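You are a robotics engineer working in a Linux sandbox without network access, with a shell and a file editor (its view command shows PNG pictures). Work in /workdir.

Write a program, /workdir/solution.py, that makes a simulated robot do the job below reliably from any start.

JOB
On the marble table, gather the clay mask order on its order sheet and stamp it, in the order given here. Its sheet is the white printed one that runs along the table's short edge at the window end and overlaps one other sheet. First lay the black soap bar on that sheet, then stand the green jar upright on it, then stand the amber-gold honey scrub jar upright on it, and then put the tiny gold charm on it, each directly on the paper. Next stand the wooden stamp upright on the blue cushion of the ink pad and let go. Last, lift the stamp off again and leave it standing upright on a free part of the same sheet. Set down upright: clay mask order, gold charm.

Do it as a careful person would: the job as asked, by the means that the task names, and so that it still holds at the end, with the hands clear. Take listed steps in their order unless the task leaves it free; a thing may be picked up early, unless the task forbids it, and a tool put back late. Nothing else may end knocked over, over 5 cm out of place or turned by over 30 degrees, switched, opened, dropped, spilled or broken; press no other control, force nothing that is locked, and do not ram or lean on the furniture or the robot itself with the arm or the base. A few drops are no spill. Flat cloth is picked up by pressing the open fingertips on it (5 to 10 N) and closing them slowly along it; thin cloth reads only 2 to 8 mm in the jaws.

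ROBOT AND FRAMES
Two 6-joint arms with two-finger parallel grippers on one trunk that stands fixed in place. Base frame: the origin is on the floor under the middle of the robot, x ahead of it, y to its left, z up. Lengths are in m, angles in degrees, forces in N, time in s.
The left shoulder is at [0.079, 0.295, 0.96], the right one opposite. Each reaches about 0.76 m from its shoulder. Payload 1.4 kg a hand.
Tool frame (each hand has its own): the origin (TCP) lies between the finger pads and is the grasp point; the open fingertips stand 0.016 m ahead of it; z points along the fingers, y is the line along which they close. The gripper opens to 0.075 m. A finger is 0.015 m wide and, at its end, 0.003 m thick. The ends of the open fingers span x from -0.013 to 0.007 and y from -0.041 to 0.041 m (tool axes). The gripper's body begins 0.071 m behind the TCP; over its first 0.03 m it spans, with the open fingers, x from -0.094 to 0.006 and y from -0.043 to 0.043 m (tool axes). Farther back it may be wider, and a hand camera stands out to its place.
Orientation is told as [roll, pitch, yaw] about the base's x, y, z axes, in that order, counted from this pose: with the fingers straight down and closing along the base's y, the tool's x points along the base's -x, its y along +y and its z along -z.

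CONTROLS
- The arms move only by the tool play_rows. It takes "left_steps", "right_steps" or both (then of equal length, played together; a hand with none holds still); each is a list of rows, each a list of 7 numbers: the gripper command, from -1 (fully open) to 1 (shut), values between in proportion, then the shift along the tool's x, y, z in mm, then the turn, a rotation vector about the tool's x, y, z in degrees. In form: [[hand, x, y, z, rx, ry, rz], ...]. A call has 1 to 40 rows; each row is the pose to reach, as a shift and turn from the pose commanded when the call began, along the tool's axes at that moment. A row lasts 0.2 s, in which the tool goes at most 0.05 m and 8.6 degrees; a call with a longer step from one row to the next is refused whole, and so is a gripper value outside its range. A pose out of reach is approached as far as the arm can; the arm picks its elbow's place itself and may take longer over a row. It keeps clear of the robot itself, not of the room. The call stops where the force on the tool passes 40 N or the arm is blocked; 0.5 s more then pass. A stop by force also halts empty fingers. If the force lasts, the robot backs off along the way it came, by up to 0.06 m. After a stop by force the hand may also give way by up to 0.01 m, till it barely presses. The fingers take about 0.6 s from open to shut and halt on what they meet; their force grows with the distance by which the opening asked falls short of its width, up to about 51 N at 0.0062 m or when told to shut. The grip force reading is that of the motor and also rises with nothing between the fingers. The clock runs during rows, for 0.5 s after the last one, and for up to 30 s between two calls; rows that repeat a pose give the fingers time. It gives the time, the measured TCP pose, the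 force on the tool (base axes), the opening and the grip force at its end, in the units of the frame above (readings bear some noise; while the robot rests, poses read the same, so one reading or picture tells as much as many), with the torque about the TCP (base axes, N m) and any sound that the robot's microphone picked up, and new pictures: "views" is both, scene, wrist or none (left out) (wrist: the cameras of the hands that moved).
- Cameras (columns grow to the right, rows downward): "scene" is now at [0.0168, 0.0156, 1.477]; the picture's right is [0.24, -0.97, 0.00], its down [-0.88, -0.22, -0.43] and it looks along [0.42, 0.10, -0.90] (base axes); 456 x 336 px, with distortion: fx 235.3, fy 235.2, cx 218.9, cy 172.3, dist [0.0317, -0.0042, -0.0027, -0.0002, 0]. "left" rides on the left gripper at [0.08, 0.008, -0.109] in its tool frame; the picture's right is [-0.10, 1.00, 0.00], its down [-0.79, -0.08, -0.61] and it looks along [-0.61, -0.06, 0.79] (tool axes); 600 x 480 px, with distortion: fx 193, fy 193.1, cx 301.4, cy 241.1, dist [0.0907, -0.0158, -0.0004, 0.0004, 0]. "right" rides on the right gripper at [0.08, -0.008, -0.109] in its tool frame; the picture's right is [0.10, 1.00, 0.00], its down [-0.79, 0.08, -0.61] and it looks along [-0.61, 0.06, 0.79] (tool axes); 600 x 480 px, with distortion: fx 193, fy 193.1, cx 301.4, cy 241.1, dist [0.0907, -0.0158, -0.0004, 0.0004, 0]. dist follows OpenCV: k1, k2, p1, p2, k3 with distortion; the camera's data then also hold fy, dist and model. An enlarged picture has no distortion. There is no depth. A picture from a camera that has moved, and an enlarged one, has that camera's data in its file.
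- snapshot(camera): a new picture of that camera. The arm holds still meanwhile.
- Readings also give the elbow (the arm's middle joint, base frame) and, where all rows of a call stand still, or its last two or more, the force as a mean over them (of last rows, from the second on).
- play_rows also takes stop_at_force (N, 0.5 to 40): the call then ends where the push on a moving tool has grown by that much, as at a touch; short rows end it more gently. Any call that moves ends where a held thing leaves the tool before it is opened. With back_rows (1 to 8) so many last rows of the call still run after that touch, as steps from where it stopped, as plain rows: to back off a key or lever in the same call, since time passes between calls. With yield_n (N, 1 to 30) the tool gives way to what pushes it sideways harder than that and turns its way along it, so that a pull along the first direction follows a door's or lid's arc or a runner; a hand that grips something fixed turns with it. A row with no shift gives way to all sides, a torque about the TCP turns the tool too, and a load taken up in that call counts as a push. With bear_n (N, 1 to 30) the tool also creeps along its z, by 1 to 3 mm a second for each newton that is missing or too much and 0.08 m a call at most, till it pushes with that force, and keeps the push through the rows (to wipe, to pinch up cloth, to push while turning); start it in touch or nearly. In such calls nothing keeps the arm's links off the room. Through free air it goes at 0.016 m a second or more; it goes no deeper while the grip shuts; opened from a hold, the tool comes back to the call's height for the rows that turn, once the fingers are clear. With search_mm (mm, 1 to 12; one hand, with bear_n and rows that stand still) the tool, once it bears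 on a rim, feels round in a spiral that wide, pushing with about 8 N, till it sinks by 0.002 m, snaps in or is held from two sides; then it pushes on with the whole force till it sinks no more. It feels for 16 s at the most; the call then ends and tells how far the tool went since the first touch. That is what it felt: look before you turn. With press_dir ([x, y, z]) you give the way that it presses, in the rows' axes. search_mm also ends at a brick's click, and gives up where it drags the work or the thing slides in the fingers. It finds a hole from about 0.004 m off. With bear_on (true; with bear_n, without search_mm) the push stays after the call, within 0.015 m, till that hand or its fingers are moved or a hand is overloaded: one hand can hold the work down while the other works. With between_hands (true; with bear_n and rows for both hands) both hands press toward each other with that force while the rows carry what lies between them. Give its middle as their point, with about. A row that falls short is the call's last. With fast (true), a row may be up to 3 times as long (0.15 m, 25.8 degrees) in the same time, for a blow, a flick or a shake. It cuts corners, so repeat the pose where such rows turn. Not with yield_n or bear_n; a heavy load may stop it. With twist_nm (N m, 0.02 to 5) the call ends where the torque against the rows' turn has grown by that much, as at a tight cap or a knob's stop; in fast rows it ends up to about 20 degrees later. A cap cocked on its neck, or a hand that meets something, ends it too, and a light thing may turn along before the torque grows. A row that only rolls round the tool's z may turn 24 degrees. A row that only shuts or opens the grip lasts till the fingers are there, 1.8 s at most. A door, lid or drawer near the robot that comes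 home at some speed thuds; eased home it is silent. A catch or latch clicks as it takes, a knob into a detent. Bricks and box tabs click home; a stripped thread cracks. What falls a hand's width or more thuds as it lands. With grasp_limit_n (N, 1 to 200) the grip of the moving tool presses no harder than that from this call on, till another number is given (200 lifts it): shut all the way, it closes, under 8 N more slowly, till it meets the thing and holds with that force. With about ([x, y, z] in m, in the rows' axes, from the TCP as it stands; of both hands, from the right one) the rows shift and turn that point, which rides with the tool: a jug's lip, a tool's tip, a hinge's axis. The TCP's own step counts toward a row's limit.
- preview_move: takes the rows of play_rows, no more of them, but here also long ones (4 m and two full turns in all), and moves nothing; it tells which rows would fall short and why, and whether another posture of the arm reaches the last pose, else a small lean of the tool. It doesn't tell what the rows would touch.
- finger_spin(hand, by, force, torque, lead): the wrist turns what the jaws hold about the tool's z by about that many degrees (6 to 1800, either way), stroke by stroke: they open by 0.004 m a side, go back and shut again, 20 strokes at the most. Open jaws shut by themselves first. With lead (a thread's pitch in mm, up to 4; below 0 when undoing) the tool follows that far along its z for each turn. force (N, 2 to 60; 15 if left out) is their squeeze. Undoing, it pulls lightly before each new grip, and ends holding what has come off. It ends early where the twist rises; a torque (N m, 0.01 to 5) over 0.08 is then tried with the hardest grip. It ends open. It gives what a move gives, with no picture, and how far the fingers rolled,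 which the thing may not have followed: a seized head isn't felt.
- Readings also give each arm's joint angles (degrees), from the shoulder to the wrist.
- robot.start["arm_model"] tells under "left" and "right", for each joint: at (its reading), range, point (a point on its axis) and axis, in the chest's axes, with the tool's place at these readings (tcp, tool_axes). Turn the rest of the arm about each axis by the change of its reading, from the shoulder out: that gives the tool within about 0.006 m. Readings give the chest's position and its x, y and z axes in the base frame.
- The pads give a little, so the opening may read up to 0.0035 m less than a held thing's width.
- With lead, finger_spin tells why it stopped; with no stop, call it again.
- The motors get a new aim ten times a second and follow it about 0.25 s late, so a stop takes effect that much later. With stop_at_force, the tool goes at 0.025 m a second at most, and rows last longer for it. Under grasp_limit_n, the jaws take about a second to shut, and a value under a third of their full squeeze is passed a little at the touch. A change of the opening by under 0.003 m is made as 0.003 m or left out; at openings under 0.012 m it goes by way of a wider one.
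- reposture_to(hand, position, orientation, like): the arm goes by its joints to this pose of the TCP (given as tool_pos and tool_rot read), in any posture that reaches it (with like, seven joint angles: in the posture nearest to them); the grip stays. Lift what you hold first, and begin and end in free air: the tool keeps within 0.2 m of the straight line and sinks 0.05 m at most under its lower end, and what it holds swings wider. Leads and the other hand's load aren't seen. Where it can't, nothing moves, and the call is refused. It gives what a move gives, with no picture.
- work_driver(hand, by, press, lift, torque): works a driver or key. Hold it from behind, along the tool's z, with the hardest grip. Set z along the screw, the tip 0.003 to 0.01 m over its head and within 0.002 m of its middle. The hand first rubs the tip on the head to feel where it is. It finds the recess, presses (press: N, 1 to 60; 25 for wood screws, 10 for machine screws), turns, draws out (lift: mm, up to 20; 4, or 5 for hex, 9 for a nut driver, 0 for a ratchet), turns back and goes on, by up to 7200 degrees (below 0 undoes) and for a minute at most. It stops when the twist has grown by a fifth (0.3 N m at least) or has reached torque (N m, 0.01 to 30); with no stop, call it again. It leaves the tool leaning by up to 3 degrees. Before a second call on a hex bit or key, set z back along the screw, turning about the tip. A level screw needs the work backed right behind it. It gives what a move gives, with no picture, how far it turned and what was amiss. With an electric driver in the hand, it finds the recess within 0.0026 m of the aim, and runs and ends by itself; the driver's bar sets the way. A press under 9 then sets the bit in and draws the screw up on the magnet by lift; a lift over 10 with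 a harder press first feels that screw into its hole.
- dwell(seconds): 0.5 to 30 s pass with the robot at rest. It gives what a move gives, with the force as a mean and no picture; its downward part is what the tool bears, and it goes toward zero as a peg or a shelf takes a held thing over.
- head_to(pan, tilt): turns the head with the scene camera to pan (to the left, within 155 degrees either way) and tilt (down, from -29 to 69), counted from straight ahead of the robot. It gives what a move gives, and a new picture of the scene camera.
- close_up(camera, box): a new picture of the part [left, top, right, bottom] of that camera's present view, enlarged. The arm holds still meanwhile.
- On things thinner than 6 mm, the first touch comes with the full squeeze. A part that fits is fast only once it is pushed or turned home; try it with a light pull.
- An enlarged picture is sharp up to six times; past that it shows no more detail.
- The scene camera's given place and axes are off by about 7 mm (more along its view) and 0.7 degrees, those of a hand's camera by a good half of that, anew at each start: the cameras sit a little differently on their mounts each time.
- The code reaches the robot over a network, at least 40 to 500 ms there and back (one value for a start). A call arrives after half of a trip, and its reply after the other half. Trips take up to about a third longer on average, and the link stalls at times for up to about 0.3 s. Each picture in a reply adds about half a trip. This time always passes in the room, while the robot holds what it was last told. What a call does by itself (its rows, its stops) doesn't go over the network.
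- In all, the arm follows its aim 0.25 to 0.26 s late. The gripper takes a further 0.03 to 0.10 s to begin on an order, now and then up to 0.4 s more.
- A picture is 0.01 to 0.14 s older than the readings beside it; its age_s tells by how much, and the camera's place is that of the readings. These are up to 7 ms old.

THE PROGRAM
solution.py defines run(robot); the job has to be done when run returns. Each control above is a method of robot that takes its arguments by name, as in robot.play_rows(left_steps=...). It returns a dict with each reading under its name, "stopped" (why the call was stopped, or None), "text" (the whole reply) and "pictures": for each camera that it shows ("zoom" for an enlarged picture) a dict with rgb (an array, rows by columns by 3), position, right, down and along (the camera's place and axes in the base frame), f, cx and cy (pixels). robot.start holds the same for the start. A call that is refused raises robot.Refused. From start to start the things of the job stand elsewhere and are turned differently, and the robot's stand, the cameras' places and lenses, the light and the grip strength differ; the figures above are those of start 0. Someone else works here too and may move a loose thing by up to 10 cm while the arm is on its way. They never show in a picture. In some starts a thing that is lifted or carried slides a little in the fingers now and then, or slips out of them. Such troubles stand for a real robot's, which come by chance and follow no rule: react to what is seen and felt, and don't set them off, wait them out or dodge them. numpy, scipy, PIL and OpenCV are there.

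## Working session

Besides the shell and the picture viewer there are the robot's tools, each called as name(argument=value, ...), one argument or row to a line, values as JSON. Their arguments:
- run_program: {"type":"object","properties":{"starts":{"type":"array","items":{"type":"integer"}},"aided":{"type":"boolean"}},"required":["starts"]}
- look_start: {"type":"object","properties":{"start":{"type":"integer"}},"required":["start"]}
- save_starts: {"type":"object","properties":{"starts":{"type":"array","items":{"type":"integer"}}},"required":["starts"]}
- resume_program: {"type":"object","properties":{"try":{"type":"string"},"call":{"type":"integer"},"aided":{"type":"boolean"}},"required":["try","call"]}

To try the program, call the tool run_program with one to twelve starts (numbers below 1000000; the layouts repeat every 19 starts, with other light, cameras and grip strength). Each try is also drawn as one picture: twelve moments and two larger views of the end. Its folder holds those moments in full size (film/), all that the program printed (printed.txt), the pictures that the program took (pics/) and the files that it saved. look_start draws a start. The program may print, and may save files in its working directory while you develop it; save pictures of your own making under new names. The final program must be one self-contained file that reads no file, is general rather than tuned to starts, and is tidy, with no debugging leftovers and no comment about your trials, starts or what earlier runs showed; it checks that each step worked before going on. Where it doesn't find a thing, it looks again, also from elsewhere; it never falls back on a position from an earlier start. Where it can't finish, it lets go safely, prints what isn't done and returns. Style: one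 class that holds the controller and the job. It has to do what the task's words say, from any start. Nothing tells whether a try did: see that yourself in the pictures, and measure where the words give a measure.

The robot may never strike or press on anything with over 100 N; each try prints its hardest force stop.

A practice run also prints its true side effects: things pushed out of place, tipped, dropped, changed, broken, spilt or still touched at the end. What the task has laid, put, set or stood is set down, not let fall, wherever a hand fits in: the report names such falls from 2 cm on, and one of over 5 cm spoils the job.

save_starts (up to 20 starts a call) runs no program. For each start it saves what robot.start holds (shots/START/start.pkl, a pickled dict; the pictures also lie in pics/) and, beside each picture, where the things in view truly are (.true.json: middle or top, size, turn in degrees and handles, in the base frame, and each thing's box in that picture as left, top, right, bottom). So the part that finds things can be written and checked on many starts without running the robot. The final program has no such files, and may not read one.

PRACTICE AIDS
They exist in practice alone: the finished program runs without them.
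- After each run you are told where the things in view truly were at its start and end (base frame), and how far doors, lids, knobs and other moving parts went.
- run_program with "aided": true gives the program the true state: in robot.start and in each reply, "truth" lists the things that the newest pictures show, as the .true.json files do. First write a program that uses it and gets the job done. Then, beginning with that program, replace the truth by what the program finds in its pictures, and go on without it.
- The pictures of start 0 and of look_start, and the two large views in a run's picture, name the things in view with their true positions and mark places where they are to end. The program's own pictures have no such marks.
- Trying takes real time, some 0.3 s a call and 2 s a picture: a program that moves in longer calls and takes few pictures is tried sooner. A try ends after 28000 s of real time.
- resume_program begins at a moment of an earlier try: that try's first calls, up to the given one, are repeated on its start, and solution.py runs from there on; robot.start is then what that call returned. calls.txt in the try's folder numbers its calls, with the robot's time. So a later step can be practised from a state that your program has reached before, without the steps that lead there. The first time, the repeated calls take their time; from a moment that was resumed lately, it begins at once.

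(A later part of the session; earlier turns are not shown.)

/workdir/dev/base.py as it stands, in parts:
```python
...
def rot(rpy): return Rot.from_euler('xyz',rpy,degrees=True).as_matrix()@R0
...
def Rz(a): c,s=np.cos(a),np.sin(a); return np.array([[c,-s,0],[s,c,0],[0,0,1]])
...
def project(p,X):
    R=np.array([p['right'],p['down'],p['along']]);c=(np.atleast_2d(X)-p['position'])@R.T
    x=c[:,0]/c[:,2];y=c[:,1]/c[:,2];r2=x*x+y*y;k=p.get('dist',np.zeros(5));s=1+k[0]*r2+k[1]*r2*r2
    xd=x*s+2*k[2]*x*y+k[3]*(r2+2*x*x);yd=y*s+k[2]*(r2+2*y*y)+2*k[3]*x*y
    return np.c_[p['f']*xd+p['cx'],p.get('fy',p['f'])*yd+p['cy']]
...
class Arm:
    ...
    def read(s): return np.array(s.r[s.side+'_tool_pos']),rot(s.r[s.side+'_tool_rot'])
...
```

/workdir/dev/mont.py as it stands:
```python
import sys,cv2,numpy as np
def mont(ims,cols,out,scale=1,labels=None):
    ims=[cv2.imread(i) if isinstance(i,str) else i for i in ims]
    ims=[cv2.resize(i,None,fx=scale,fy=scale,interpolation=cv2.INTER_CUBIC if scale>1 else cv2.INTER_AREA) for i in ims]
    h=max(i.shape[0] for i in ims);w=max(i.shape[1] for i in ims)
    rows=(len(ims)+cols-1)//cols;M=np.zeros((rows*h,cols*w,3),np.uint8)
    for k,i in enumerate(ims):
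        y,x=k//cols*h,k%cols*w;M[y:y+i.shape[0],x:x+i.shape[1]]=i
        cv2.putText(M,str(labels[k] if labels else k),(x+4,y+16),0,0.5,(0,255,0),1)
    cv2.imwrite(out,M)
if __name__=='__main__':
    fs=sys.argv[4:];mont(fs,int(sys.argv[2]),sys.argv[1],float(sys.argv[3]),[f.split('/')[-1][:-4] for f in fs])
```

run_program(
  starts=[7],
  aided=true,
)

```text
start 7: the program ran to its end; ended at 17 s after 12 calls; force stops 0; side effects: none; picture: runs/007_start7/film.png
truly, at the start (base frame, m): soap bar middle [0.506, -0.24, 0.772], turned -39.0 degrees; clay mask order sheet middle [0.663, 0.016, 0.76], its own corners [[0.771, 0.163, 0.76], [0.561, 0.167, 0.76], [0.555, -0.13, 0.76], [0.765, -0.134, 0.76]], 100% lying open; clay mask jar middle [0.51, 0.01, 0.784], turned 180.0 degrees; scrub jar middle [0.51, 0.1, 0.786], turned 180.0 degrees; small gold charm middle [0.514, -0.124, 0.769], turned 69.0 degrees; rubber stamp middle [0.663, 0.288, 0.798], turned -142.0 degrees; ink pad top [0.519, 0.244, 0.774], turned -10.0 degrees; jar lid middle [0.51, 0.1, 0.809], turned 180.0 degrees; jar lid middle [0.51, 0.01, 0.805], turned 180.0 degrees; ink pad middle [0.525, 0.28, 0.768], turned -10.0 degrees
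truly, at the end (base frame, m): soap bar middle [0.506, -0.24, 0.772], turned -39.0 degrees; clay mask order sheet middle [0.663, 0.016, 0.76], its own corners [[0.771, 0.163, 0.76], [0.561, 0.167, 0.76], [0.555, -0.13, 0.76], [0.765, -0.134, 0.76]], 100% lying open; clay mask jar middle [0.51, 0.01, 0.784], turned 180.0 degrees; scrub jar middle [0.51, 0.1, 0.786], turned 180.0 degrees; small gold charm middle [0.514, -0.124, 0.769], turned 69.0 degrees; rubber stamp middle [0.663, 0.288, 0.798], turned -142.0 degrees; ink pad top [0.519, 0.244, 0.774], turned -10.0 degrees; ink pad middle [0.525, 0.28, 0.768], turned -10.0 degrees; jar lid middle [0.51, 0.01, 0.805], turned 180.0 degrees; jar lid middle [0.51, 0.1, 0.809], turned 180.0 degrees; jar lid middle [0.81, 0.315, 0.807], turned -165.0 degrees; cream jar middle [0.81, 0.315, 0.785], turned -165.0 degrees; bath salts order sheet middle [0.819, -0.042, 0.76], its own corners [[0.668, -0.144, 0.76], [0.965, -0.15, 0.76], [0.969, 0.06, 0.76], [0.672, 0.066, 0.76]], 100% lying open; placemat middle [0.971, 0.143, 0.762], its own corners [[1.07, 0.359, 0.762], [0.864, 0.245, 0.762], [0.76, 0.034, 0.763], [1.056, 0.05, 0.762]], 100% lying open; packed mailer middle [0.716, -0.344, 0.782], turned 180.0 degrees
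4.7 None [0.4128, -0.1216, 0.795] [0.4, -45.5, -0.1] [-0.9, 1.0, 2.0] 0.0749 0.1 [33.8, 22.8, 0.0, 134.9, -18.0, 113.1, 25.2]
6.8 None [0.4091, -0.2404, 0.7865] [-0.3, -44.3, 0.2] [2.8, 0.6, -2.3] 0.0749 0.0 [12.8, 17.7, 0.0, 147.7, -28.9, 99.1, 9.1]
9.7 None [0.4105, -0.0202, 0.7906] [0.1, -45.4, 15.2] [-2.7, -3.7, 1.0] 0.0749 0.0 [44.0, 31.1, 0.0, 122.1, -14.8, 110.0, 21.1]
13.9 None [0.4135, 0.2803, 0.8235] [-0.4, -45.5, 0.3] [0.0, -0.3, 2.5] 0.0749 0.1 [4.1, 8.1, 0.0, 147.3, -20.9, 92.8, 3.1]
16.4 None [0.5798, 0.2871, 0.8239] [-0.1, -45.6, 0.3] [-4.6, -0.7, 0.6] 0.0749 0.0 [1.8, 36.2, 0.0, 104.0, -5.7, 91.4, 1.5]
```

```bash
cd /workdir; python3 - <<'EOF'
import sys,glob;sys.path.insert(0,'dev')
from base import *
from mont import mont
log=pickle.load(open(sorted(glob.glob('runs/*_start7/log.pkl'))[-1],'rb'))
mont([z['pictures']['zoom']['rgb'][::-1,::-1,::-1].copy() for s,r,z in log]+[log[0][1]['pictures']['right']['rgb'][::-1,::-1,::-1].copy()],3,'v/a.png')
print([(z['pictures']['zoom']['f'],z['pictures']['zoom']['position']) for s,r,z in log])
EOF
```

```text
[(1429.8, array([ 0.28  , -0.1301,  0.8143])), (702.1, array([ 0.2767, -0.2483,  0.8084])), (724.0, array([ 0.2844, -0.0633,  0.8104])), (485.3, array([0.2799, 0.2877, 0.8437])), (669.4, array([0.4459, 0.2939, 0.8437]))]
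```

View /workdir/v/a.png

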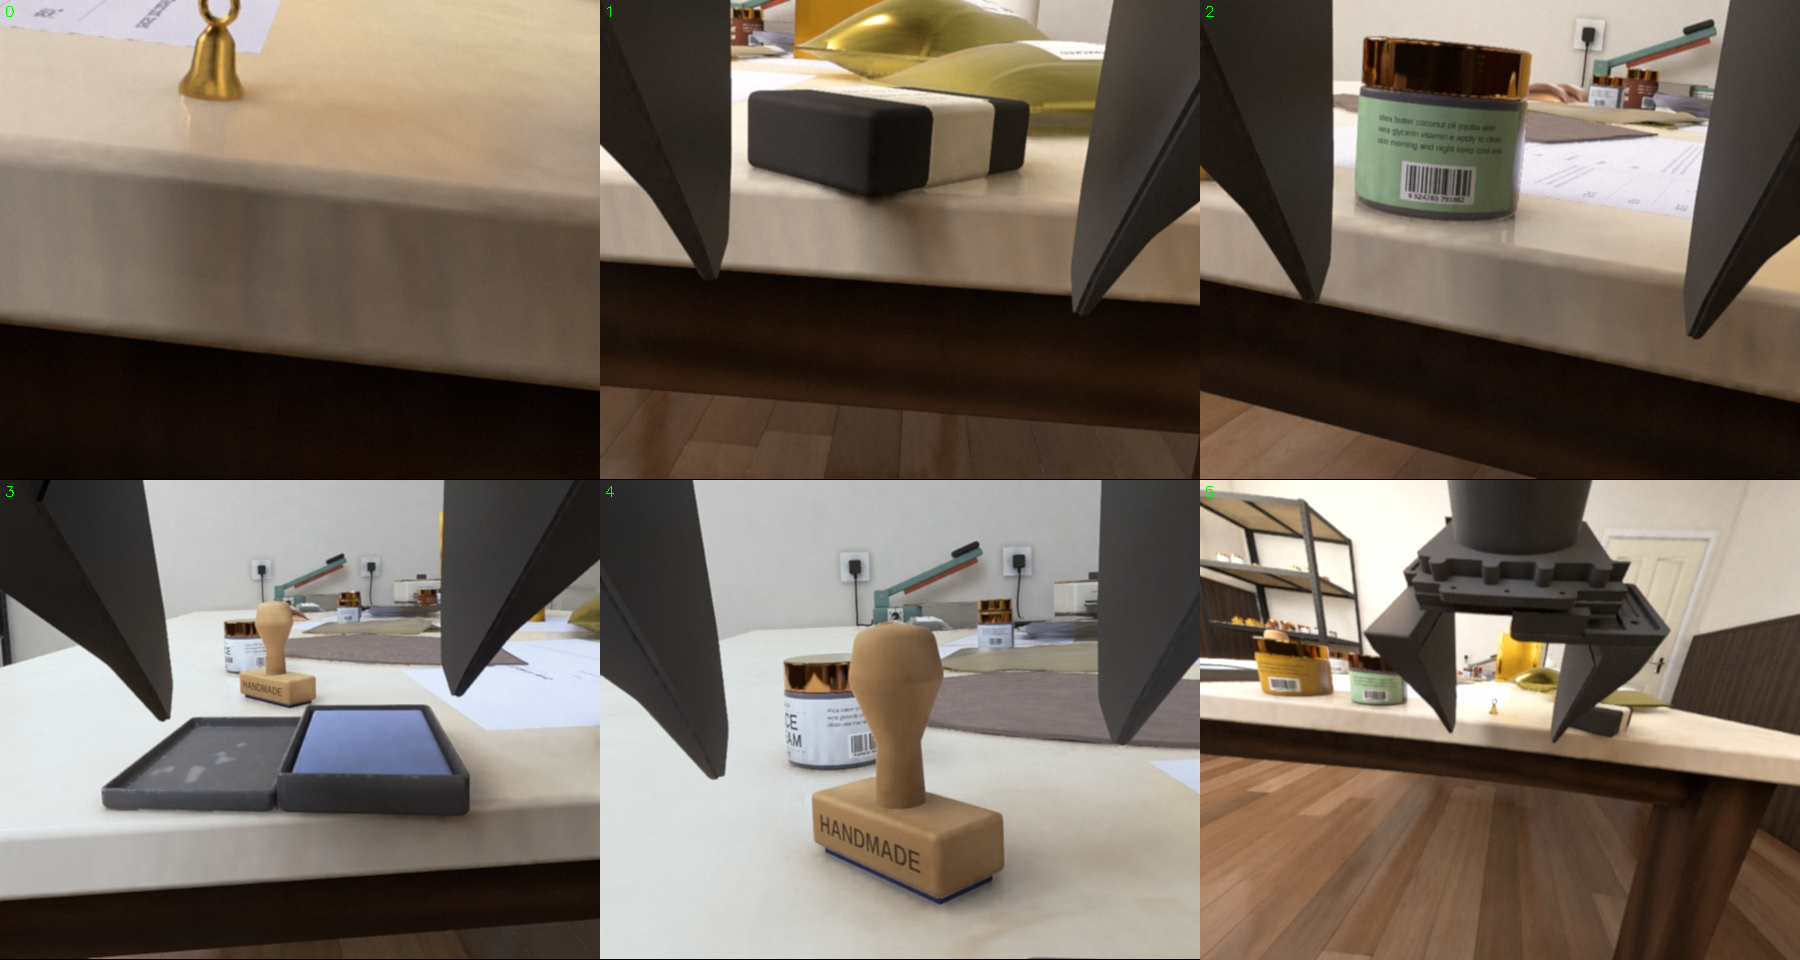

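```bash
cd /workdir; python3 - <<'EOF'
import sys,json;sys.path.insert(0,'dev')
from base import *
np.set_printoptions(precision=2,suppress=True,linewidth=200)
def col(pic,X):
    u=project(pic,np.array(X))[0];return cv2.getRectSubPix(pic['rgb'].astype(np.float32),(1,1),(float(u[0]),float(u[1])))[0,0]
def feat(c,m):
    l=np.log((c+8)/(m+8));return np.array([l.mean(),l[2]-l[0],l[1]-l[0]])
res={}
for s in range(20):
    d=pickle.load(open(f'shots/{s}/start.pkl','rb'));pic=d['pictures']['scene']
    T=json.load(open(f'shots/{s}/pics/000_scene.true.json'))['things']
    g=lambda n,k='centre':[t for t in T if t['name']==n and k in t][0]
    # image shift from the lids' boxes
    e=np.median([np.array([(t['box'][0]+t['box'][2])/2-.5,(t['box'][1]+t['box'][3])/2-.5])-project(pic,t['centre'])[0] for t in T if t['name']=='jar lid' and 'box' in t],0)
    pic=dict(pic);pic['cx']+=e[0];pic['cy']+=e[1]
    A,B,C,D=np.array(g('clay mask order sheet')['corners']);u=(B-A)/0.21;v=(D-A)/0.297
    m=np.median([col(pic,A+u*a+v*b) for a in(0.0,0.1,0.15,0.2) for b in(-0.04,-0.06,-0.08)],0)
    f={'marble':m,'paper':feat(np.median([col(pic,A+u*a+v*b) for a in(0.03,0.06,0.09) for b in(0.03,0.06,0.1)],0),m)}
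    for n in('clay mask jar','scrub jar'):
        c=np.array(g(n)['centre']);w=-c*[1,1,0];w/=np.linalg.norm(w)
        f[n+' top']=feat(col(pic,c+[0,0,0.029]),m);f[n]=feat(col(pic,c+w*0.024+[0,0,-0.006]),m)
    try: f['cushion']=feat(col(pic,g('ink pad','top')['top']),m)
    except: pass
    t=g('soap bar');f['soap']=feat(col(pic,np.array(t['centre'])+Rz(np.radians(t['yaw']))@[0.03,0,0.008]),m)
    f['band']=feat(col(pic,np.array(t['centre'])+[0,0,0.012]),m)
    for k,x in f.items(): res.setdefault(k,[]).append(x)
for k,x in res.items(): print(k,*np.percentile(x,[0,15,50,85,100],axis=0))
EOF
python3 dev/mont.py v/a.png 4 0.9 shots/{8,9,10,11,12,13,14,15,16,17,18,19}/pics/000_scene.png
```

```text
marble [176.89 162.35 142.97] [186.9  169.43 152.34] [191.44 178.33 165.76] [207.59 186.39 174.24] [231.99 212.32 188.27]
paper [0.13 0.21 0.06] [0.17 0.22 0.07] [0.2  0.24 0.07] [0.21 0.26 0.08] [0.24 0.27 0.09]
clay mask jar top [-1.   -0.5  -0.16] [-0.97 -0.49 -0.13] [-0.9  -0.47 -0.11] [-0.78 -0.43 -0.1 ] [-0.64 -0.39 -0.08]
clay mask jar [-0.42  0.1   0.13] [-0.36  0.14  0.18] [-0.27  0.16  0.2 ] [-0.21  0.18  0.22] [-0.14  0.19  0.23]
scrub jar top [-1.49 -0.49 -0.13] [-0.98 -0.47 -0.12] [-0.87 -0.45 -0.11] [-0.8  -0.41 -0.08] [-0.61  0.16  0.02]
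scrub jar [-1.33 -0.97 -0.21] [-0.63 -0.94 -0.19] [-0.57 -0.89 -0.18] [-0.54 -0.77 -0.14] [-0.48  0.2   0.05]
cushion [-1.16  0.22  0.06] [-0.64  1.05  0.45] [-0.61  1.14  0.49] [-0.56  1.17  0.51] [-0.41  1.18  0.54]
soap [-1.41 -0.12 -0.07] [-1.33  0.   -0.03] [-1.25  0.08  0.  ] [-0.87  0.1   0.01] [-0.65  0.11  0.05]
band [0.04 0.05 0.03] [0.09 0.07 0.04] [0.11 0.09 0.05] [0.13 0.1  0.05] [0.14 0.11 0.06]
```

View /workdir/v/a.png

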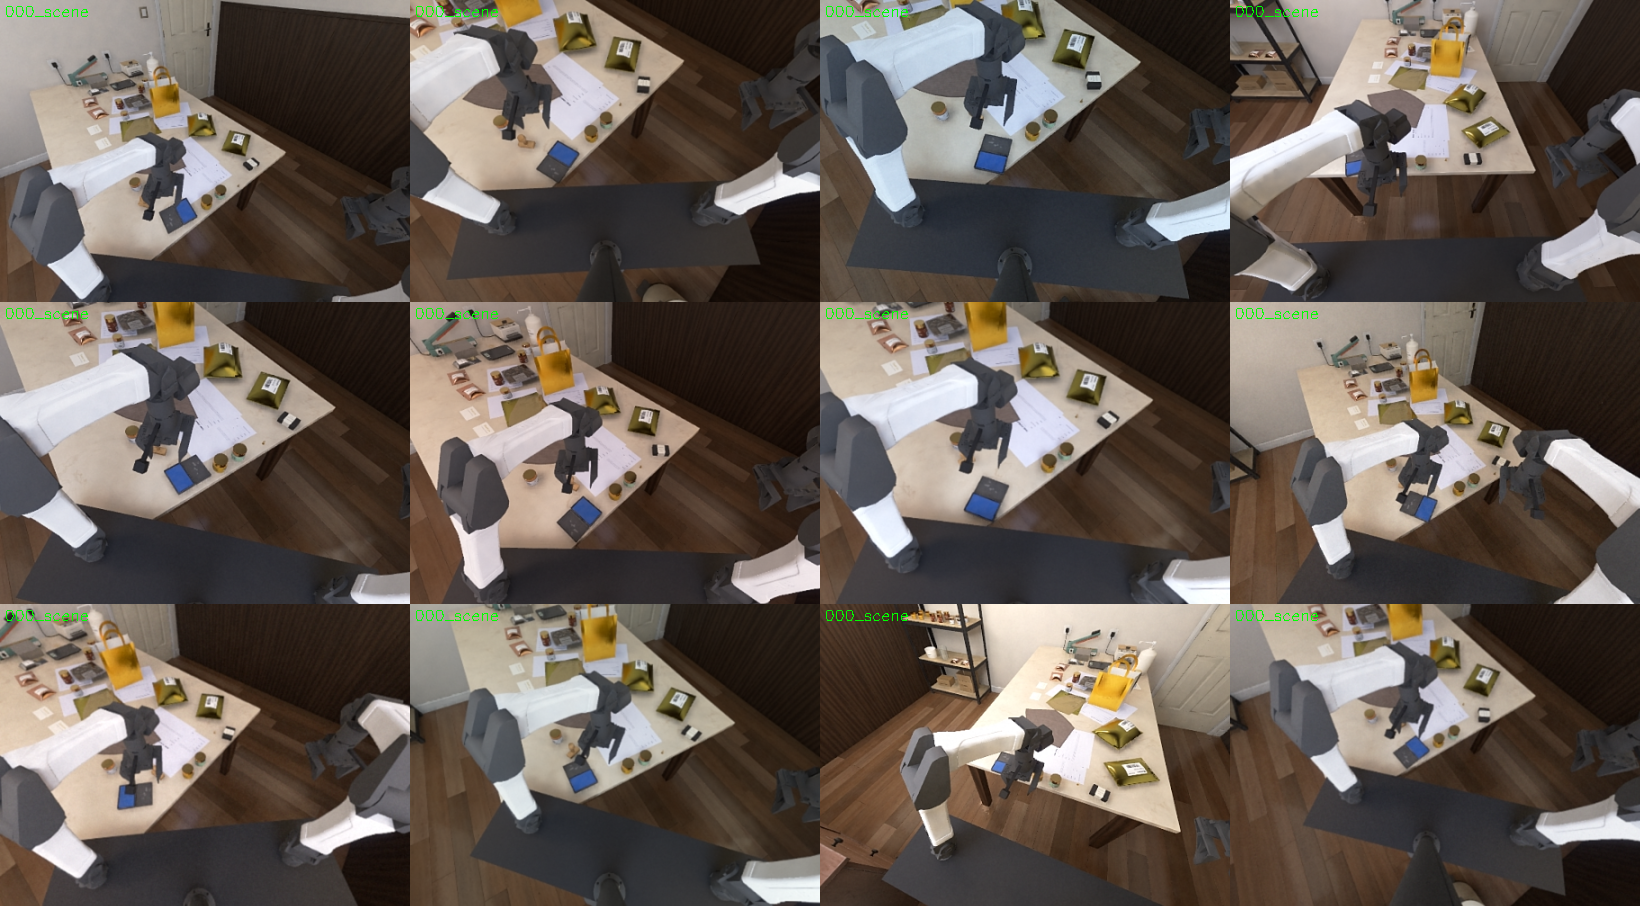

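```bash
cd /workdir; mkdir -p src; cat > src/10_head.py <<'EOF'
"""Gather the clay mask order on its order sheet, ink the stamp and stand it on the sheet.

The head camera maps the table. Each hand camera is matched against that map to learn where
its hand truly is, because the joint readings are off by degrees. Grips and set-down places
are chosen together, so that the hand and its low-hanging camera stay clear of everything.
"""
import itertools
from types import SimpleNamespace as Record

import cv2
import numpy as np
from scipy.spatial import ConvexHull
from scipy.spatial.transform import Rotation

TABLE_Z = 0.76
TABLE_SIZE = (2.2, 1.17, 0.025)
UP = np.array([0.0, 0.0, 1.0])
FINGERS_DOWN = np.diag([-1.0, 1.0, -1.0])


# ---------------------------------------------------------------- geometry

def unit(v):
    return v / np.maximum(np.linalg.norm(v, axis=-1, keepdims=True), 1e-12)


def turn(rotvec):
    return Rotation.from_rotvec(rotvec).as_matrix()


def turn_about(axis, angle):
    """Rotation matrices about the x (0), y (1) or z (2) axis."""
    return turn(np.multiply.outer(angle, np.eye(3)[axis]))


def turn_between(start, end):
    """Rotation vector, in the base frame, that takes one orientation to another."""
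    return Rotation.from_matrix(end @ start.T).as_rotvec()


def yaw_of(rot):
    return np.arctan2(rot[1, 0], rot[0, 0])


def wrap(angle, period=2 * np.pi):
    return (angle + period / 2) % period - period / 2


def grid(*axes):
    return np.stack(np.meshgrid(*axes, indexing="ij"), -1).reshape(-1, len(axes))


def on_table(xy, height=0.0):
    xy = np.asarray(xy, float)[..., :2]
    return np.concatenate([xy, np.full(xy.shape[:-1] + (1,), TABLE_Z + height)], -1)


def to_world(body, points):
    return points @ body.rot.T + body.pos


def to_local(body, points):
    return (points - body.pos) @ body.rot

EOF
cat > src/20_shapes.py <<'EOF'

# ---------------------------------------------------------------- shapes of the things

# Colours as logs of ratios to the marble: (brightness, blue over red, green over red), and their spread.
PAINTS = {
    "marble": ((-0.05, 0.0, 0.0), (0.25, 0.09, 0.06)),
    "paper": ((0.12, 0.24, 0.07), (0.25, 0.09, 0.06)),
    "plain": ((0.0, 0.1, 0.03), (0.3, 0.22, 0.1)),
    "mat": ((-0.5, 0.0, -0.03), (0.2, 0.12, 0.06)),
    "black": ((-1.25, 0.08, 0.0), (0.4, 0.2, 0.1)),
    "band": ((0.05, 0.09, 0.05), (0.3, 0.15, 0.1)),
    "lid": ((-0.7, -0.5, -0.11), (0.4, 0.17, 0.08)),
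    "green": ((-0.3, 0.16, 0.22), (0.35, 0.2, 0.1)),
    "amber": ((-0.6, -0.95, -0.2), (0.35, 0.27, 0.12)),
    "label": ((-0.1, 0.22, 0.07), (0.35, 0.18, 0.08)),
    "gold": ((-0.4, -0.62, -0.14), (0.35, 0.27, 0.1)),
    "wood": ((-0.4, -0.48, -0.19), (0.3, 0.17, 0.08)),
    "blue": ((-0.6, 1.14, 0.49), (0.4, 0.35, 0.2)),
}
# Which way brightness, redness and blueness change on entering a paint from its surroundings.
CONTRASTS = {
    "paper": (0.25, 0.0, 0.97), "mat": (-1.0, 0.0, 0.0), "black": (-1.0, 0.0, 0.0),
    "gold": (-0.4, 0.2, -0.9), "wood": (-0.4, 0.3, -0.85), "blue": (0.0, -0.3, 0.95),
}


def solid(points, paint=None, step=0.002):
    """A convex solid, with points along its edges and the two face normals at each."""
    hull = ConvexHull(points)
    normals = hull.equations[:, :3]
    edges = []
    for face, (corners, neighbours) in enumerate(zip(hull.simplices, hull.neighbors)):
        for k, other in enumerate(neighbours):
            if other > face and normals[face] @ normals[other] < 0.99999:
                a, b = hull.points[np.delete(corners, k)]
                count = int(np.linalg.norm(b - a) / step) + 1
                edges += [(a + (b - a) * (i + 0.5) / count, unit(b - a), normals[face], normals[other])
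                          for i in range(count)]
    at, along, one, two = np.array(edges).transpose(1, 0, 2)
    corners = hull.points[hull.vertices]
    centre = corners.mean(0)
    return Record(corners=corners, planes=np.unique(hull.equations.round(6), axis=0), centre=centre,
                  radius=np.linalg.norm(corners - centre, axis=1).max(), paint=paint,
                  at=at, along=along, faces=(one, two))


def block(length, width, bottom, top, paint=None, x=0.0, y=0.0, bevel=0.0, step=0.002):
    half = np.array([length, width, top - bottom]) / 2
    signs = grid(*[(-1, 1)] * 3)
    corners = np.vstack([signs * (half - bevel * (1 - axis)) for axis in np.eye(3)])
    return solid(corners + [x, y, (top + bottom) / 2], paint, step)


def lathed(profile, paint=None, sides=28, step=0.002):
    """A solid of revolution from (radius, height) pairs."""
    angles = np.arange(sides) * 2 * np.pi / sides
    return solid(np.array([(r * np.cos(a), r * np.sin(a), z) for r, z in profile for a in angles]), paint, step)


def jar_shape(height, paint):
    return Record(period=0.0, key=paint, key_height=0.02, solids=[
        lathed([(0.0225, 0.0), (0.024, 0.002), (0.024, height - 0.013)], paint),
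        lathed([(0.0255, height - 0.014), (0.0255, height - 0.0005)]),
        lathed([(0.0245, height - 0.0004), (0.0245, height)], "lid")])


def sheet_shape(level):
    return Record(solids=[block(0.21, 0.297, level, level + 0.0002, "paper")])


# period: the turn after which a thing looks the same (0 if round); key: the paint that gives it away.
SHAPES = {
    "table": Record(solids=[block(*TABLE_SIZE[:2], -TABLE_SIZE[2], 0.0, x=TABLE_SIZE[0] / 2, step=0.004)]),
    "order sheet": sheet_shape(0.0001),
    "other sheet": sheet_shape(0.0007),
    "soap": Record(period=np.pi, key="black", key_height=0.02, solids=[
        block(0.08, 0.055, 0.0, 0.024, "black", bevel=0.002),
        block(0.034, 0.0556, 0.0003, 0.0243, "band", bevel=0.002)]),
    "green jar": jar_shape(0.052, "green"),
    "amber jar": jar_shape(0.056, "amber"),
    "cream jar": jar_shape(0.054, "label"),
    "charm": Record(period=0.0, key="gold", key_height=0.005, solids=[
        lathed([(0.0055, 0.0), (0.0053, 0.0015), (0.0037, 0.005)], "gold", 16, 0.001),
        lathed([(0.0038, 0.004), (0.0032, 0.0102), (0.0018, 0.012)], "gold", 16, 0.001)]),
    "stamp": Record(period=np.pi, key="wood", key_height=0.03, solids=[
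        block(0.062, 0.029, 0.003, 0.021, "wood", bevel=0.0015),
        lathed([(0.0075, 0.019), (0.0066, 0.042)], "wood", 16),
        lathed([(0.0066, 0.039), (0.0115, 0.053), (0.0142, 0.063), (0.012, 0.074), (0.004, 0.077)], "wood", 20)]),
    "ink pad": Record(period=2 * np.pi, key="blue", key_height=0.014, solids=[
        block(0.096, 0.058, 0.01, 0.014, "blue"),
        block(0.11, 0.072, 0.0, 0.007, "black", y=0.072),
        *[block(0.11, 0.003, 0.0, 0.016, "black", y=y) for y in (-0.0345, 0.0345)],
        *[block(0.003, 0.072, 0.0, 0.016, "black", x=x) for x in (-0.0535, 0.0535)]]),
}


def thing_at(name, xy, yaw=0.0):
    return Record(name=name, solids=SHAPES[name].solids, pos=on_table(xy), rot=turn_about(2, yaw))

EOF
cat > src/30_vision.py <<'EOF'

# ---------------------------------------------------------------- pictures

def view_of(picture):
    """A picture with its camera as a body whose x, y, z are right, down and along."""
    rgb = np.asarray(picture["rgb"], np.float32)
    axes = np.array([picture["right"], picture["down"], picture["along"]], float).T
    return Record(rgb=rgb, pos=np.array(picture["position"], float), rot=Rotation.from_matrix(axes).as_matrix(),
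                  focal=np.array([picture["f"], picture.get("fy", picture["f"])]),
                  centre=np.array([picture["cx"], picture["cy"]]), dist=picture.get("dist", np.zeros(5)),
                  blind=np.zeros(rgb.shape[:2], np.uint8))


def project(view, points):
    """Pixels of points; those behind or far beside the camera land outside the picture."""
    local = to_local(view, points)
    xy = local[..., :2] / np.maximum(local[..., 2:], 1e-6)
    r2 = (xy ** 2).sum(-1, keepdims=True)
    k1, k2, p1, p2 = view.dist[:4]
    near = np.minimum(r2, 4.0)
    skew = np.array([p2, p1]) * near + 2 * xy * np.clip(xy @ [p2, p1], -0.1, 0.1)[..., None]
    return np.clip((xy * (1 + k1 * near + k2 * near ** 2) + skew) * view.focal + view.centre, -1e4, 1e4)


def pixel_on_table(view, pixels, height=0.0):
    """Where pixels of an undistorted view meet a level above the table."""
    xy = (np.asarray(pixels, float) - view.centre) / view.focal
    rays = np.concatenate([xy, np.ones(xy.shape[:-1] + (1,))], -1) @ view.rot.T
    return view.pos + rays * (TABLE_Z + height - view.pos[2]) / rays[..., 2:]


def sample(image, pixels, mode=cv2.INTER_LINEAR, outside=0.0):
    """Image values at a two-dimensional array of pixels."""
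    return cv2.remap(image, pixels.astype(np.float32), None, mode,
                     borderMode=cv2.BORDER_CONSTANT, borderValue=(outside,) * 3)


def is_blind(view, pixels):
    return sample(view.blind, pixels[None], cv2.INTER_NEAREST, 1)[0] > 0


def paint_hull(image, pixels, value):
    cv2.fillConvexPoly(image, cv2.convexHull(np.round(pixels * 8).astype(np.int32)), value, shift=3)


def top_view(views, cell, x_range=(0.16, 1.2), y_range=(-0.7, 0.76)):
    """Pictures taken from one place, stitched as a camera there would see them looking straight down."""
    eye = views[0].pos
    shape = (int(np.ptp(x_range) / cell), int(np.ptp(y_range) / cell))
    top = Record(pos=eye.copy(), rot=np.array([[0.0, -1, 0], [-1, 0, 0], [0, 0, -1]]), dist=np.zeros(5),
                 focal=np.full(2, (eye[2] - TABLE_Z) / cell), cell=cell,
                 centre=np.array([y_range[1] - eye[1], x_range[1] - eye[0]]) / cell,
                 rgb=np.zeros(shape + (3,), np.float32), blind=np.ones(shape, np.uint8))
    points = pixel_on_table(top, np.dstack(np.meshgrid(np.arange(shape[1]), np.arange(shape[0]))))
    for view in sorted(views, key=lambda v: v.focal[0]):
        pixels = project(view, points)
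        inside = ((pixels > 2) & (pixels < np.array(view.blind.shape[::-1]) - 3)).all(-1)
        top.rgb[inside] = np.clip(sample(view.rgb, pixels, cv2.INTER_CUBIC)[inside], 0, 255)
        top.blind[inside] = sample(view.blind, pixels, cv2.INTER_NEAREST)[inside]
    return top


def read_colours(view):
    """Express a top view's colours relative to the marble, which is most of its light area."""
    lightness = view.rgb.mean(-1)
    light = (view.blind == 0) & (lightness > 0.75 * np.percentile(lightness[view.blind == 0], 90))
    logs = np.log((view.rgb + 8) / (np.median(view.rgb[light], axis=0) + 8))
    view.colours = np.dstack([logs.mean(-1), logs[..., 2] - logs[..., 0], logs[..., 1] - logs[..., 0]])
    view.likeness = {}


def likeness(view, paint):
    """How much each pixel looks like a paint, from 0 to 1."""
    if paint not in view.likeness:
        mean, spread = np.array(PAINTS[paint], np.float32)
        misfit = (((view.colours - mean) / spread) ** 2).sum(-1)
        view.likeness[paint] = (view.blind == 0) / (1 + (misfit / 3) ** 3)
    return view.likeness[paint]


# ---------------------------------------------------------------- matching outlines to pictures

def hidden_by(part, eye, points):
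    """Whether a solid lies between the eye and each point, all in the solid's frame."""
    hidden = np.zeros(len(points), bool)
    rays = points - eye
    length = np.linalg.norm(rays, axis=1)
    close = np.linalg.norm(np.cross(rays, part.centre - eye), axis=1) < part.radius * length
    slope = rays[close] @ part.planes[:, :3].T
    crossing = -(part.planes[:, :3] @ eye + part.planes[:, 3]) / np.where(np.abs(slope) < 1e-12, 1e-12, slope)
    enter = np.where(slope < 0, crossing, 0.0).max(1, initial=0.0)
    leave = np.where(slope >= 0, crossing, 1.0).min(1, initial=1.0)
    hidden[close] = (leave - enter) * length[close] > 0.0002
    return hidden


def outline(view, things, spacing=4.0):
    """The things' visible silhouettes: points, pixels, outward directions and expected contrasts."""
    found, parts = [], [(k, part) for k, thing in enumerate(things) for part in thing.solids]
    for number, (k, part) in enumerate(parts):
        rays = to_local(things[k], view.pos) - part.at
        rim = np.flatnonzero(np.prod([(rays * face).sum(1) for face in part.faces], axis=0) < 0)
        points = to_world(things[k], part.at[rim])
        pixels = project(view, points)
        if len(rim) == 0:
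            continue
        keep = np.flatnonzero(~is_blind(view, pixels))
        keep = keep[np.unique((pixels[keep] // spacing) @ [1, 1e4], return_index=True)[1]]
        rim = rim[keep]
        across = np.cross(part.along[rim], rays[rim])
        across *= np.sign((across * (part.faces[0][rim] + part.faces[1][rim])).sum(1))[:, None]
        found.append(np.column_stack([points[keep], part.along[rim] @ things[k].rot.T, unit(across) @ things[k].rot.T,
                                      np.tile([*CONTRASTS.get(part.paint, (0, 0, 0)), k, number], (len(rim), 1))]))
    rows = np.vstack(found + [np.zeros((0, 14))])
    for number, (k, part) in enumerate(parts):
        covered = hidden_by(part, to_local(things[k], view.pos), to_local(things[k], rows[:, :3]))
        rows = rows[~covered | (rows[:, 13] == number)]
    points = rows[:, :3]
    pixels = project(view, points)
    slopes = np.stack([(project(view, points + 1e-5 * axis) - pixels) / 1e-5 for axis in np.eye(3)], -1)
    along = unit(np.einsum("nij,nj->ni", slopes, rows[:, 3:6]))
    normals = along[:, ::-1] * [1, -1]
    normals *= np.sign(np.einsum("ni,nij,nj->n", normals, slopes, rows[:, 6:9]))[:, None]
    return Record(points=points, pixels=pixels, normals=normals, slopes=slopes, contrasts=rows[:, 9:12],
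                  owners=rows[:, 12].astype(int))


def tones(view):
    """Brightness, redness and blueness, in which edges are sought."""
    if not hasattr(view, "tones"):
        mix = np.array([[0.33, 0.34, 0.33], [1.0, -1.0, 0.0], [-0.7, -0.7, 1.4]], np.float32)
        view.tones = cv2.GaussianBlur(view.rgb @ mix.T, (0, 0), 0.7)
    return view.tones


def edge_strength(inward_change, contrasts):
    """Strength of colour changes (..., point, tone); signed where the contrast is known."""
    return np.where(contrasts.any(1), np.maximum((inward_change * contrasts).sum(-1), 0),
                    np.linalg.norm(inward_change, axis=-1))


def edge_offsets(view, line, reach):
    """For each outline point, the offset of the nearest clear edge and whether there is one."""
    steps = np.arange(-reach - 2, reach + 2.1, 0.5)
    pixels = line.pixels + steps[:, None, None] * line.normals
    profile = sum(sample(tones(view), pixels + side * line.normals[:, ::-1] * [1, -1]) for side in (-1.5, 0, 1.5)) / 3
    strength = edge_strength(profile[:-4] - profile[4:], line.contrasts)
    before, here, after = strength[:-2], strength[1:-1], strength[2:]
    steps = steps[3:-3]
    merit = ((here >= before) & (here > after) & (here > 5)) * here / (here + 25)
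    merit = merit * np.exp(-(steps[:, None] / reach) ** 2)
    best = merit.argmax(0), np.arange(len(line.pixels))
    bend = np.minimum(before[best] - 2 * here[best] + after[best], -1e-6)
    seen = (merit[best] > 0) & ~sample(view.blind, pixels, cv2.INTER_NEAREST, 1).any(0)
    return steps[best[0]] + np.clip(0.25 * (before[best] - after[best]) / bend, -0.5, 0.5), seen


def freedom(body, spread, pivot=None):
    """Leave for a body to move. spread: deviations of its turn and shift, or a root of their covariance."""
    root = np.diag(spread)[:, np.flatnonzero(spread)] if np.ndim(spread) == 1 else spread
    return Record(body=body, root=root, pivot=(body.pos if pivot is None else pivot).copy(),
                  pos=body.pos.copy(), rot=body.rot.copy(), amount=np.zeros(root.shape[1]))


def move_bodies(freedoms, amounts):
    for free in freedoms:
        free.amount, amounts = amounts[:len(free.amount)], amounts[len(free.amount):]
        twist = free.root @ free.amount
        spin = turn(twist[:3])
        free.body.pos, free.body.rot = free.pivot + twist[3:] + spin @ (free.pos - free.pivot), spin @ free.rot


def pixel_rates(view, things, line, freedoms):
    """How the outline's pixels move with each of the freedoms: (point, 2, freedom)."""
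    columns = []
    for free in freedoms:
        lever = line.points - free.pivot - (free.root @ free.amount)[3:]
        rates = np.concatenate([np.cross(lever[:, None], line.slopes), line.slopes], -1) @ free.root
        moved = -1.0 if free.body is view else np.array([t is free.body for t in things])[line.owners, None, None]
        columns.append(rates * moved)
    return np.concatenate(columns, -1)


def search_edges(view, things, freedoms, blurs):
    """Coarse match: draw many poses, keep those whose outlines fall on blurred edges, and narrow down."""
    random = np.random.default_rng(0)
    mean = np.concatenate([free.amount for free in freedoms])
    root = 1.2 * np.eye(len(mean))
    for blur in blurs:
        line = outline(view, things, max(5.0, 1.2 * blur))
        if len(line.points) < 10:
            return
        smooth = cv2.GaussianBlur(tones(view), (0, 0), blur)
        slopes = [cv2.Sobel(smooth, -1, *order, scale=blur * 2.5 / 8) * (view.blind == 0)[..., None].astype(np.float32)
                  for order in ((1, 0), (0, 1))]
        steps = random.standard_normal((1200, len(mean))) @ root.T
        pixels = line.pixels + np.einsum("nik,mk->mni", pixel_rates(view, things, line, freedoms), steps)
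        inward = -sum(sample(slope, pixels) * line.normals[:, k, None].astype(np.float32) for k, slope in enumerate(slopes))
        strength = edge_strength(inward, line.contrasts.astype(np.float32))
        merit = 300 * (strength / (strength + 30)).mean(1) - ((mean + steps) ** 2).sum(1) / 2
        best = steps[np.argsort(-merit)[:60]]
        mean = mean + best.mean(0)
        root = np.linalg.cholesky(1.3 * np.atleast_2d(np.cov(best.T)) + 0.05 * root @ root.T)
        move_bodies(freedoms, mean)


def fit_edges(view, things, freedoms, reaches=(6, 4, 3, 3)):
    """Fine match by least squares. Gives the share of each outline that lies on an edge, and the covariance."""
    amounts = np.concatenate([free.amount for free in freedoms])
    fit = Record(support={thing.name: 0.0 for thing in things}, points={thing.name: 0 for thing in things},
                 share=0.0, covariance=np.eye(len(amounts)))
    for reach in reaches:
        line = outline(view, things)
        if len(line.points) < 4:
            return fit
        offsets, seen = edge_offsets(view, line, reach)
        rates = np.einsum("ni,nik->nk", line.normals, pixel_rates(view, things, line, freedoms))
        scale = np.linalg.norm(np.einsum("ni,nij->nj", line.normals, line.slopes), axis=1)
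        noise = np.hypot(0.4, 0.0004 * scale)
        step = np.zeros(len(amounts))
        for slack in (reach / 2, reach / 4, reach / 6):
            weights = seen / (1 + ((offsets - rates @ step) / np.hypot(noise, slack)) ** 2) ** 2 / (3 * noise) ** 2
            fit.covariance = np.linalg.inv(rates.T * weights @ rates + np.eye(len(amounts)))
            step = fit.covariance @ (rates.T * weights @ offsets - amounts)
        amounts = amounts + step
        move_bodies(freedoms, amounts)
    close = seen & (np.abs(offsets - rates @ step) < 0.5 + 2 * noise)
    fit.share = close.mean()
    for k, thing in enumerate(things):
        fit.points[thing.name] = int((line.owners == k).sum())
        fit.support[thing.name] = close[line.owners == k].sum() / max(fit.points[thing.name], 1)
    return fit

EOF
cat > src/40_find.py <<'EOF'

# ---------------------------------------------------------------- finding things in a top view

SLIDING = np.array([0, 0, 0.1, 0.01, 0.01, 0])


def find_table(top):
    """The table, with its origin in the middle of the near short edge."""
    surface = cv2.GaussianBlur((top.colours[..., 0] > -0.45).astype(np.float32), (0, 0), 0.006 / top.cell)
    usable = cv2.erode(1 - top.blind, np.ones((3, 3)), iterations=int(0.02 / top.cell), borderValue=0) > 0
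    rise = -np.dstack(np.gradient(surface))
    rows, columns = np.nonzero(usable & (np.linalg.norm(rise, axis=-1) > 30 * top.cell))
    points, inward = pixel_on_table(top, np.column_stack([columns, rows]))[:, :2], unit(rise[rows, columns])
    bins, width = np.arange(-1.5, 1.5, 0.005), TABLE_SIZE[1]
    options = []
    for yaw in np.radians(np.arange(-80, 80, 0.5)):
        ahead, left = turn_about(2, yaw)[:2, :2].T

        def votes(facing, places):
            return np.convolve(np.histogram(places[inward @ facing > 0.97], bins)[0], [1, 2, 3, 2, 1], "same")

        near = votes(ahead, points @ ahead)
        sides = votes(left, points @ left + width / 2) + votes(-left, points @ left - width / 2)
        origin = ahead * (bins[near.argmax()] + 0.015) + left * (bins[sides.argmax()] + 0.0025)
        options.append((near.max() + 0.5 * sides.max(), yaw, origin))
    _, yaw, origin = max(options, key=lambda option: option[0])
    return thing_at("table", origin, yaw)


def table_margin(table, points):
    """How far points lie inside the table's edges."""
    local = to_local(table, points)
    return np.minimum(local[..., 0], TABLE_SIZE[1] / 2 - np.abs(local[..., 1]))


def find_sheet(name, top, table, evidence, yaws, depths):
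    """The sheet that covers most evidence, with its middle within some depths of the table's near edge."""
    cell, options = 0.003, []
    xs, ys = np.arange(depths[0] - 0.2, depths[1] + 0.2, cell), np.arange(-0.7, 0.7, cell)
    places = to_world(table, grid(xs, ys, [0.0])).reshape(len(xs), len(ys), 3)
    flat = sample(evidence.astype(np.float32), project(top, places))
    allowed = ((xs > depths[0]) & (xs < depths[1]))[:, None]
    for yaw in np.radians(yaws):
        stencil = np.zeros((131, 131), np.float32)
        paint_hull(stencil, (SHAPES[name].solids[0].corners @ turn_about(2, yaw).T)[:, 1::-1] / cell + 65, 1.0)
        scores = cv2.filter2D(flat, -1, stencil / stencil.sum(), borderType=cv2.BORDER_CONSTANT) * allowed
        best = np.unravel_index(scores.argmax(), scores.shape)
        options.append((scores[best], places[best], yaw))
    score, place, yaw = max(options, key=lambda option: option[0])
    return thing_at(name, place, yaw_of(table.rot) + yaw) if score > 0.15 else None


def silhouette(view, things, grow=0):
    mask = np.zeros(view.blind.shape, np.uint8)
    for thing in things:
        for part in thing.solids:
            paint_hull(mask, project(view, to_world(thing, part.corners)), 1)
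    return cv2.dilate(mask, np.ones((2 * grow + 1,) * 2, np.uint8))


def find_sheets(top, table):
    """The order sheet, which runs along the near edge, and the sheet that overlaps it."""
    paper, marble = likeness(top, "paper"), likeness(top, "marble")
    order = find_sheet("order sheet", top, table, paper - 4 * marble, np.arange(-24, 25, 1.5), (0.1, 0.3))
    if order is None:
        return None
    rest = paper * (1 - silhouette(top, [order])) - 4 * marble
    other = find_sheet("other sheet", top, table, rest, np.arange(45, 136, 1.5), (0.2, 0.5))
    return None if other is None else [order, other]


def find_mat(top, table):
    """The placemat, as the largest patch of its colour on the table."""
    size = int(0.012 / top.cell)
    mask = cv2.morphologyEx((likeness(top, "mat") > 0.4).astype(np.uint8), cv2.MORPH_OPEN, np.ones((size, size)))
    for contour in sorted(cv2.findContours(mask, cv2.RETR_EXTERNAL, cv2.CHAIN_APPROX_NONE)[0],
                          key=cv2.contourArea, reverse=True):
        rim = pixel_on_table(top, cv2.approxPolyDP(cv2.convexHull(contour), 0.7, True)[:, 0], 0.002)
        if cv2.contourArea(contour) * top.cell ** 2 > 0.03 and table_margin(table, rim).min() > 0.03:
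            middle = on_table(rim.mean(0))
            points = np.vstack([rim, rim + 0.001 * UP]) - middle
            return Record(name="placemat", solids=[solid(points, "mat")], pos=middle, rot=np.eye(3))
    return None


def trace_mat(top, mat, things):
    """Lay the placemat's outline exactly on its edges in the picture."""
    line = outline(top, [mat] + things)
    offsets, seen = edge_offsets(top, line, 5)
    usable = seen & (line.owners == 0)
    if usable.sum() > 50:
        pixels = (line.pixels + offsets[:, None] * line.normals)[usable].astype(np.float32)
        rim = pixel_on_table(top, cv2.approxPolyDP(cv2.convexHull(pixels), 0.4, True)[:, 0], 0.002)
        mat.solids = [solid(to_local(mat, np.vstack([rim - 0.0005 * UP, rim + 0.0005 * UP])), "mat")]


def match_paints(top, thing, shift):
    """Slide a thing by up to some pixels to where the picture best shows its paints; gives the score."""
    parts = sorted(thing.solids, key=lambda part: -np.linalg.norm(to_world(thing, part.centre) - top.pos))
    hulls = [project(top, to_world(thing, part.corners)) for part in parts]
    low = np.floor(np.vstack(hulls).min(0)).astype(int) - 6
    size = np.ceil(np.vstack(hulls).max(0)).astype(int) + 7 - low
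    paints = ["plain"] + sorted({part.paint for part in parts if part.paint})
    labels = np.full(size[::-1], 255, np.uint8)
    for part, hull in zip(parts, hulls):
        paint_hull(labels, hull - low, paints.index(part.paint) if part.paint else 254)
    near, far = (cv2.dilate((labels != 255).astype(np.uint8), np.ones((n, n))) for n in (5, 11))
    labels[far > near] = 0
    window = np.dstack(np.meshgrid(*[np.arange(a - shift, a + n + shift) for a, n in zip(low, size)]))
    scores, count = 1.0, 0
    for k, paint in enumerate(paints):
        stencil = (labels == k).astype(np.float32)
        if stencil.sum() > 8:
            seen = sample(likeness(top, paint).astype(np.float32), window, cv2.INTER_NEAREST)
            scores = scores * np.maximum(cv2.matchTemplate(seen, stencil, cv2.TM_CCORR) / stencil.sum(), 0)
            count += 1
    row, column = np.unravel_index(scores.argmax(), scores.shape)
    pixel = project(top, thing.pos)
    thing.pos = thing.pos + pixel_on_table(top, pixel + [column - shift, row - shift]) - pixel_on_table(top, pixel)
    return scores[row, column] ** (1 / count)


def find_thing(name, top, table, others):
    """The best match for a thing standing on the table, away from the other things, or None."""
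    shape = SHAPES[name]
    small = name == "charm"
    taken = silhouette(top, others, 1)
    hints = cv2.GaussianBlur((likeness(top, shape.key) * (1 - taken)).astype(np.float32), (0, 0),
                             (0.002 if small else 0.005) / top.cell)
    if small:
        hints *= cv2.blur(likeness(top, "plain").astype(np.float32), (int(0.035 / top.cell),) * 2) > 0.5
    if name == "cream jar":
        hints = cv2.GaussianBlur((likeness(top, "lid") * (1 - taken)).astype(np.float32), (0, 0), 0.012 / top.cell)
    rows, columns = np.nonzero((hints > 0.25) & (hints == cv2.dilate(hints, np.ones((int(0.04 / top.cell),) * 2))))
    seeds = pixel_on_table(top, np.column_stack([columns, rows]), shape.key_height)
    usable = (table_margin(table, seeds) > 0.003) & (np.linalg.norm(seeds[:, :2], axis=1) < 1.0)
    seeds = seeds[usable][np.argsort(-hints[rows, columns][usable])[:12]]
    options = []
    for seed in seeds:
        for yaw in np.arange(0, max(shape.period, 0.1), np.radians(10)):
            thing = thing_at(name, seed, yaw)
            thing.score = match_paints(top, thing, int((0.006 if small else 0.04) / top.cell))
            free = not sample(taken, project(top, thing.pos + shape.key_height * UP)[None, None], cv2.INTER_NEAREST)
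            if free and table_margin(table, thing.pos) > 0:
                options.append(thing)
    best = max(options, key=lambda thing: thing.score, default=None)
    return best if best is not None and best.score > 0.45 else None

EOF
cat > dev/lib.py <<'EOF'
import glob,pickle,sys,time
for _f in sorted(glob.glob('/workdir/src/[0-9]*.py')): exec(compile(open(_f).read(),_f,'exec'))
sys.path.insert(0,'/workdir/dev')
from mont import mont
np.set_printoptions(precision=4,suppress=True,linewidth=200)
def draw(view,things,scale=1,fit=True):
    im=np.clip(view.rgb[...,::-1],0,255).astype(np.uint8).copy()
    im[view.blind>0]=im[view.blind>0]//2+np.array([40,0,0],np.uint8)
    im=cv2.resize(im,None,fx=scale,fy=scale,interpolation=cv2.INTER_CUBIC)
    line=outline(view,things)
    if len(line.points):
        off,seen=edge_offsets(view,line,3)
        for p,o,s in zip(line.pixels,off,seen):
            q=((p+0.5)*scale-0.5)*8
            cv2.circle(im,(int(q[0]),int(q[1])),6,(0,255,0) if s and abs(o)<1.2 else (0,0,255),-1,cv2.LINE_AA,3)
    return im
TRUE={'soap bar':'soap','clay mask jar':'green jar','scrub jar':'amber jar','cream jar':'cream jar','small gold charm':'charm','rubber stamp':'stamp','ink pad':'ink pad','clay mask order sheet':'order sheet'}
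def truth_of(replies):
    T={}
    for r in replies:
        for t in r.get('truth',[]):
            n=TRUE.get(t['name'])
            if n=='ink pad':
                if 'top' in t: T[n]=(np.array(t['top']),t['yaw'])
            elif n: T[n]=(np.array(t['centre']),t.get('yaw',0))
    return T
EOF
cat > dev/t1.py <<'EOF'
exec(open('/workdir/dev/lib.py').read())
def survey(log):
    views=[view_of(log['scene']['pictures']['scene'])]+[view_of(z['pictures']['zoom']) for z in log['zoom']]
    t0=time.time();top=top_view(views,0.00125);read_colours(top);t1=time.time()
    table=find_table(top);sheets=find_sheets(top,table);mat=find_mat(top,table);t2=time.time()
    things=[]
    for n in ('ink pad','green jar','amber jar','soap','stamp','cream jar','charm'):
        t=find_thing(n,top,table,things)
        if t: things.append(t)
        else: print('missing',n)
    t3=time.time()
    allt=[table]+sheets+things+[mat]
    fr=[freedom(top,np.array([.012,.012,0,0,0,.01]))]+[freedom(t,SLIDING) for t in allt]
    fit=fit_edges(top,allt,fr,(10,8,6,4,3,3));trace_mat(top,mat,allt[:-1])
    print('times',np.diff([t0,t1,t2,t3,time.time()]).round(1),'cam',fr[0].amount,{k:round(v,2) for k,v in fit.support.items()},[round(t.score,2) for t in things])
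    return top,allt
if __name__=='__main__':
  for s in (19,7,4):
    log=pickle.load(open(f'runs/006_start{s}/log.pkl','rb'))
    top,allt=survey(log)
    T=truth_of([log['scene']]+log['zoom']+[w[3] for w in log['wrist']])
    print([(t.name,((t.pos-T[t.name][0])[:2]*1000).round(1).tolist(),round(float(np.degrees(wrap(yaw_of(t.rot)-np.radians(T[t.name][1]),np.pi))),1)) for t in allt if t.name in T])
    pickle.dump((top,allt),open(f'dev/world{s}.pkl','wb'))
    cv2.imwrite(f'v/w{s}.png',draw(top,allt))
EOF
python3 dev/t1.py
```

```text
times [0.7 0.7 2.  0.1] cam [ 0.1213 -0.715  -0.4894] {'table': np.float64(0.63), 'order sheet': np.float64(1.0), 'other sheet': np.float64(0.59), 'ink pad': np.float64(0.71), 'green jar': np.float64(0.67), 'amber jar': np.float64(0.66), 'soap': np.float64(0.97), 'stamp': np.float64(0.89), 'cream jar': np.float64(0.62), 'charm': np.float64(1.0), 'placemat': np.float64(0.76)} [np.float32(0.89), np.float32(0.92), np.float32(0.94), np.float32(0.85), np.float32(0.92), np.float32(0.91), np.float32(0.86)]
[('order sheet', [4.1, 1.7], 43.7), ('ink pad', [6.2, 2.4], 0.1), ('green jar', [1.6, 3.5], -45.1), ('amber jar', [4.6, 3.3], -45.0), ('soap', [1.6, 3.7], -1.0), ('stamp', [4.3, 1.8], 1.1), ('cream jar', [4.3, 0.4], -60.0), ('charm', [3.2, 2.3], -5.1)]Traceback (most recent call last):
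  File "/workdir/dev/t1.py", line 20, in <module>
    top,allt=survey(log)
             ~~~~~~^^^^^
  File "/workdir/dev/t1.py", line 12, in survey
    allt=[table]+sheets+things+[mat]
         ~~~~~~~^~~~~~~
TypeError: can only concatenate list (not "NoneType") to list
```

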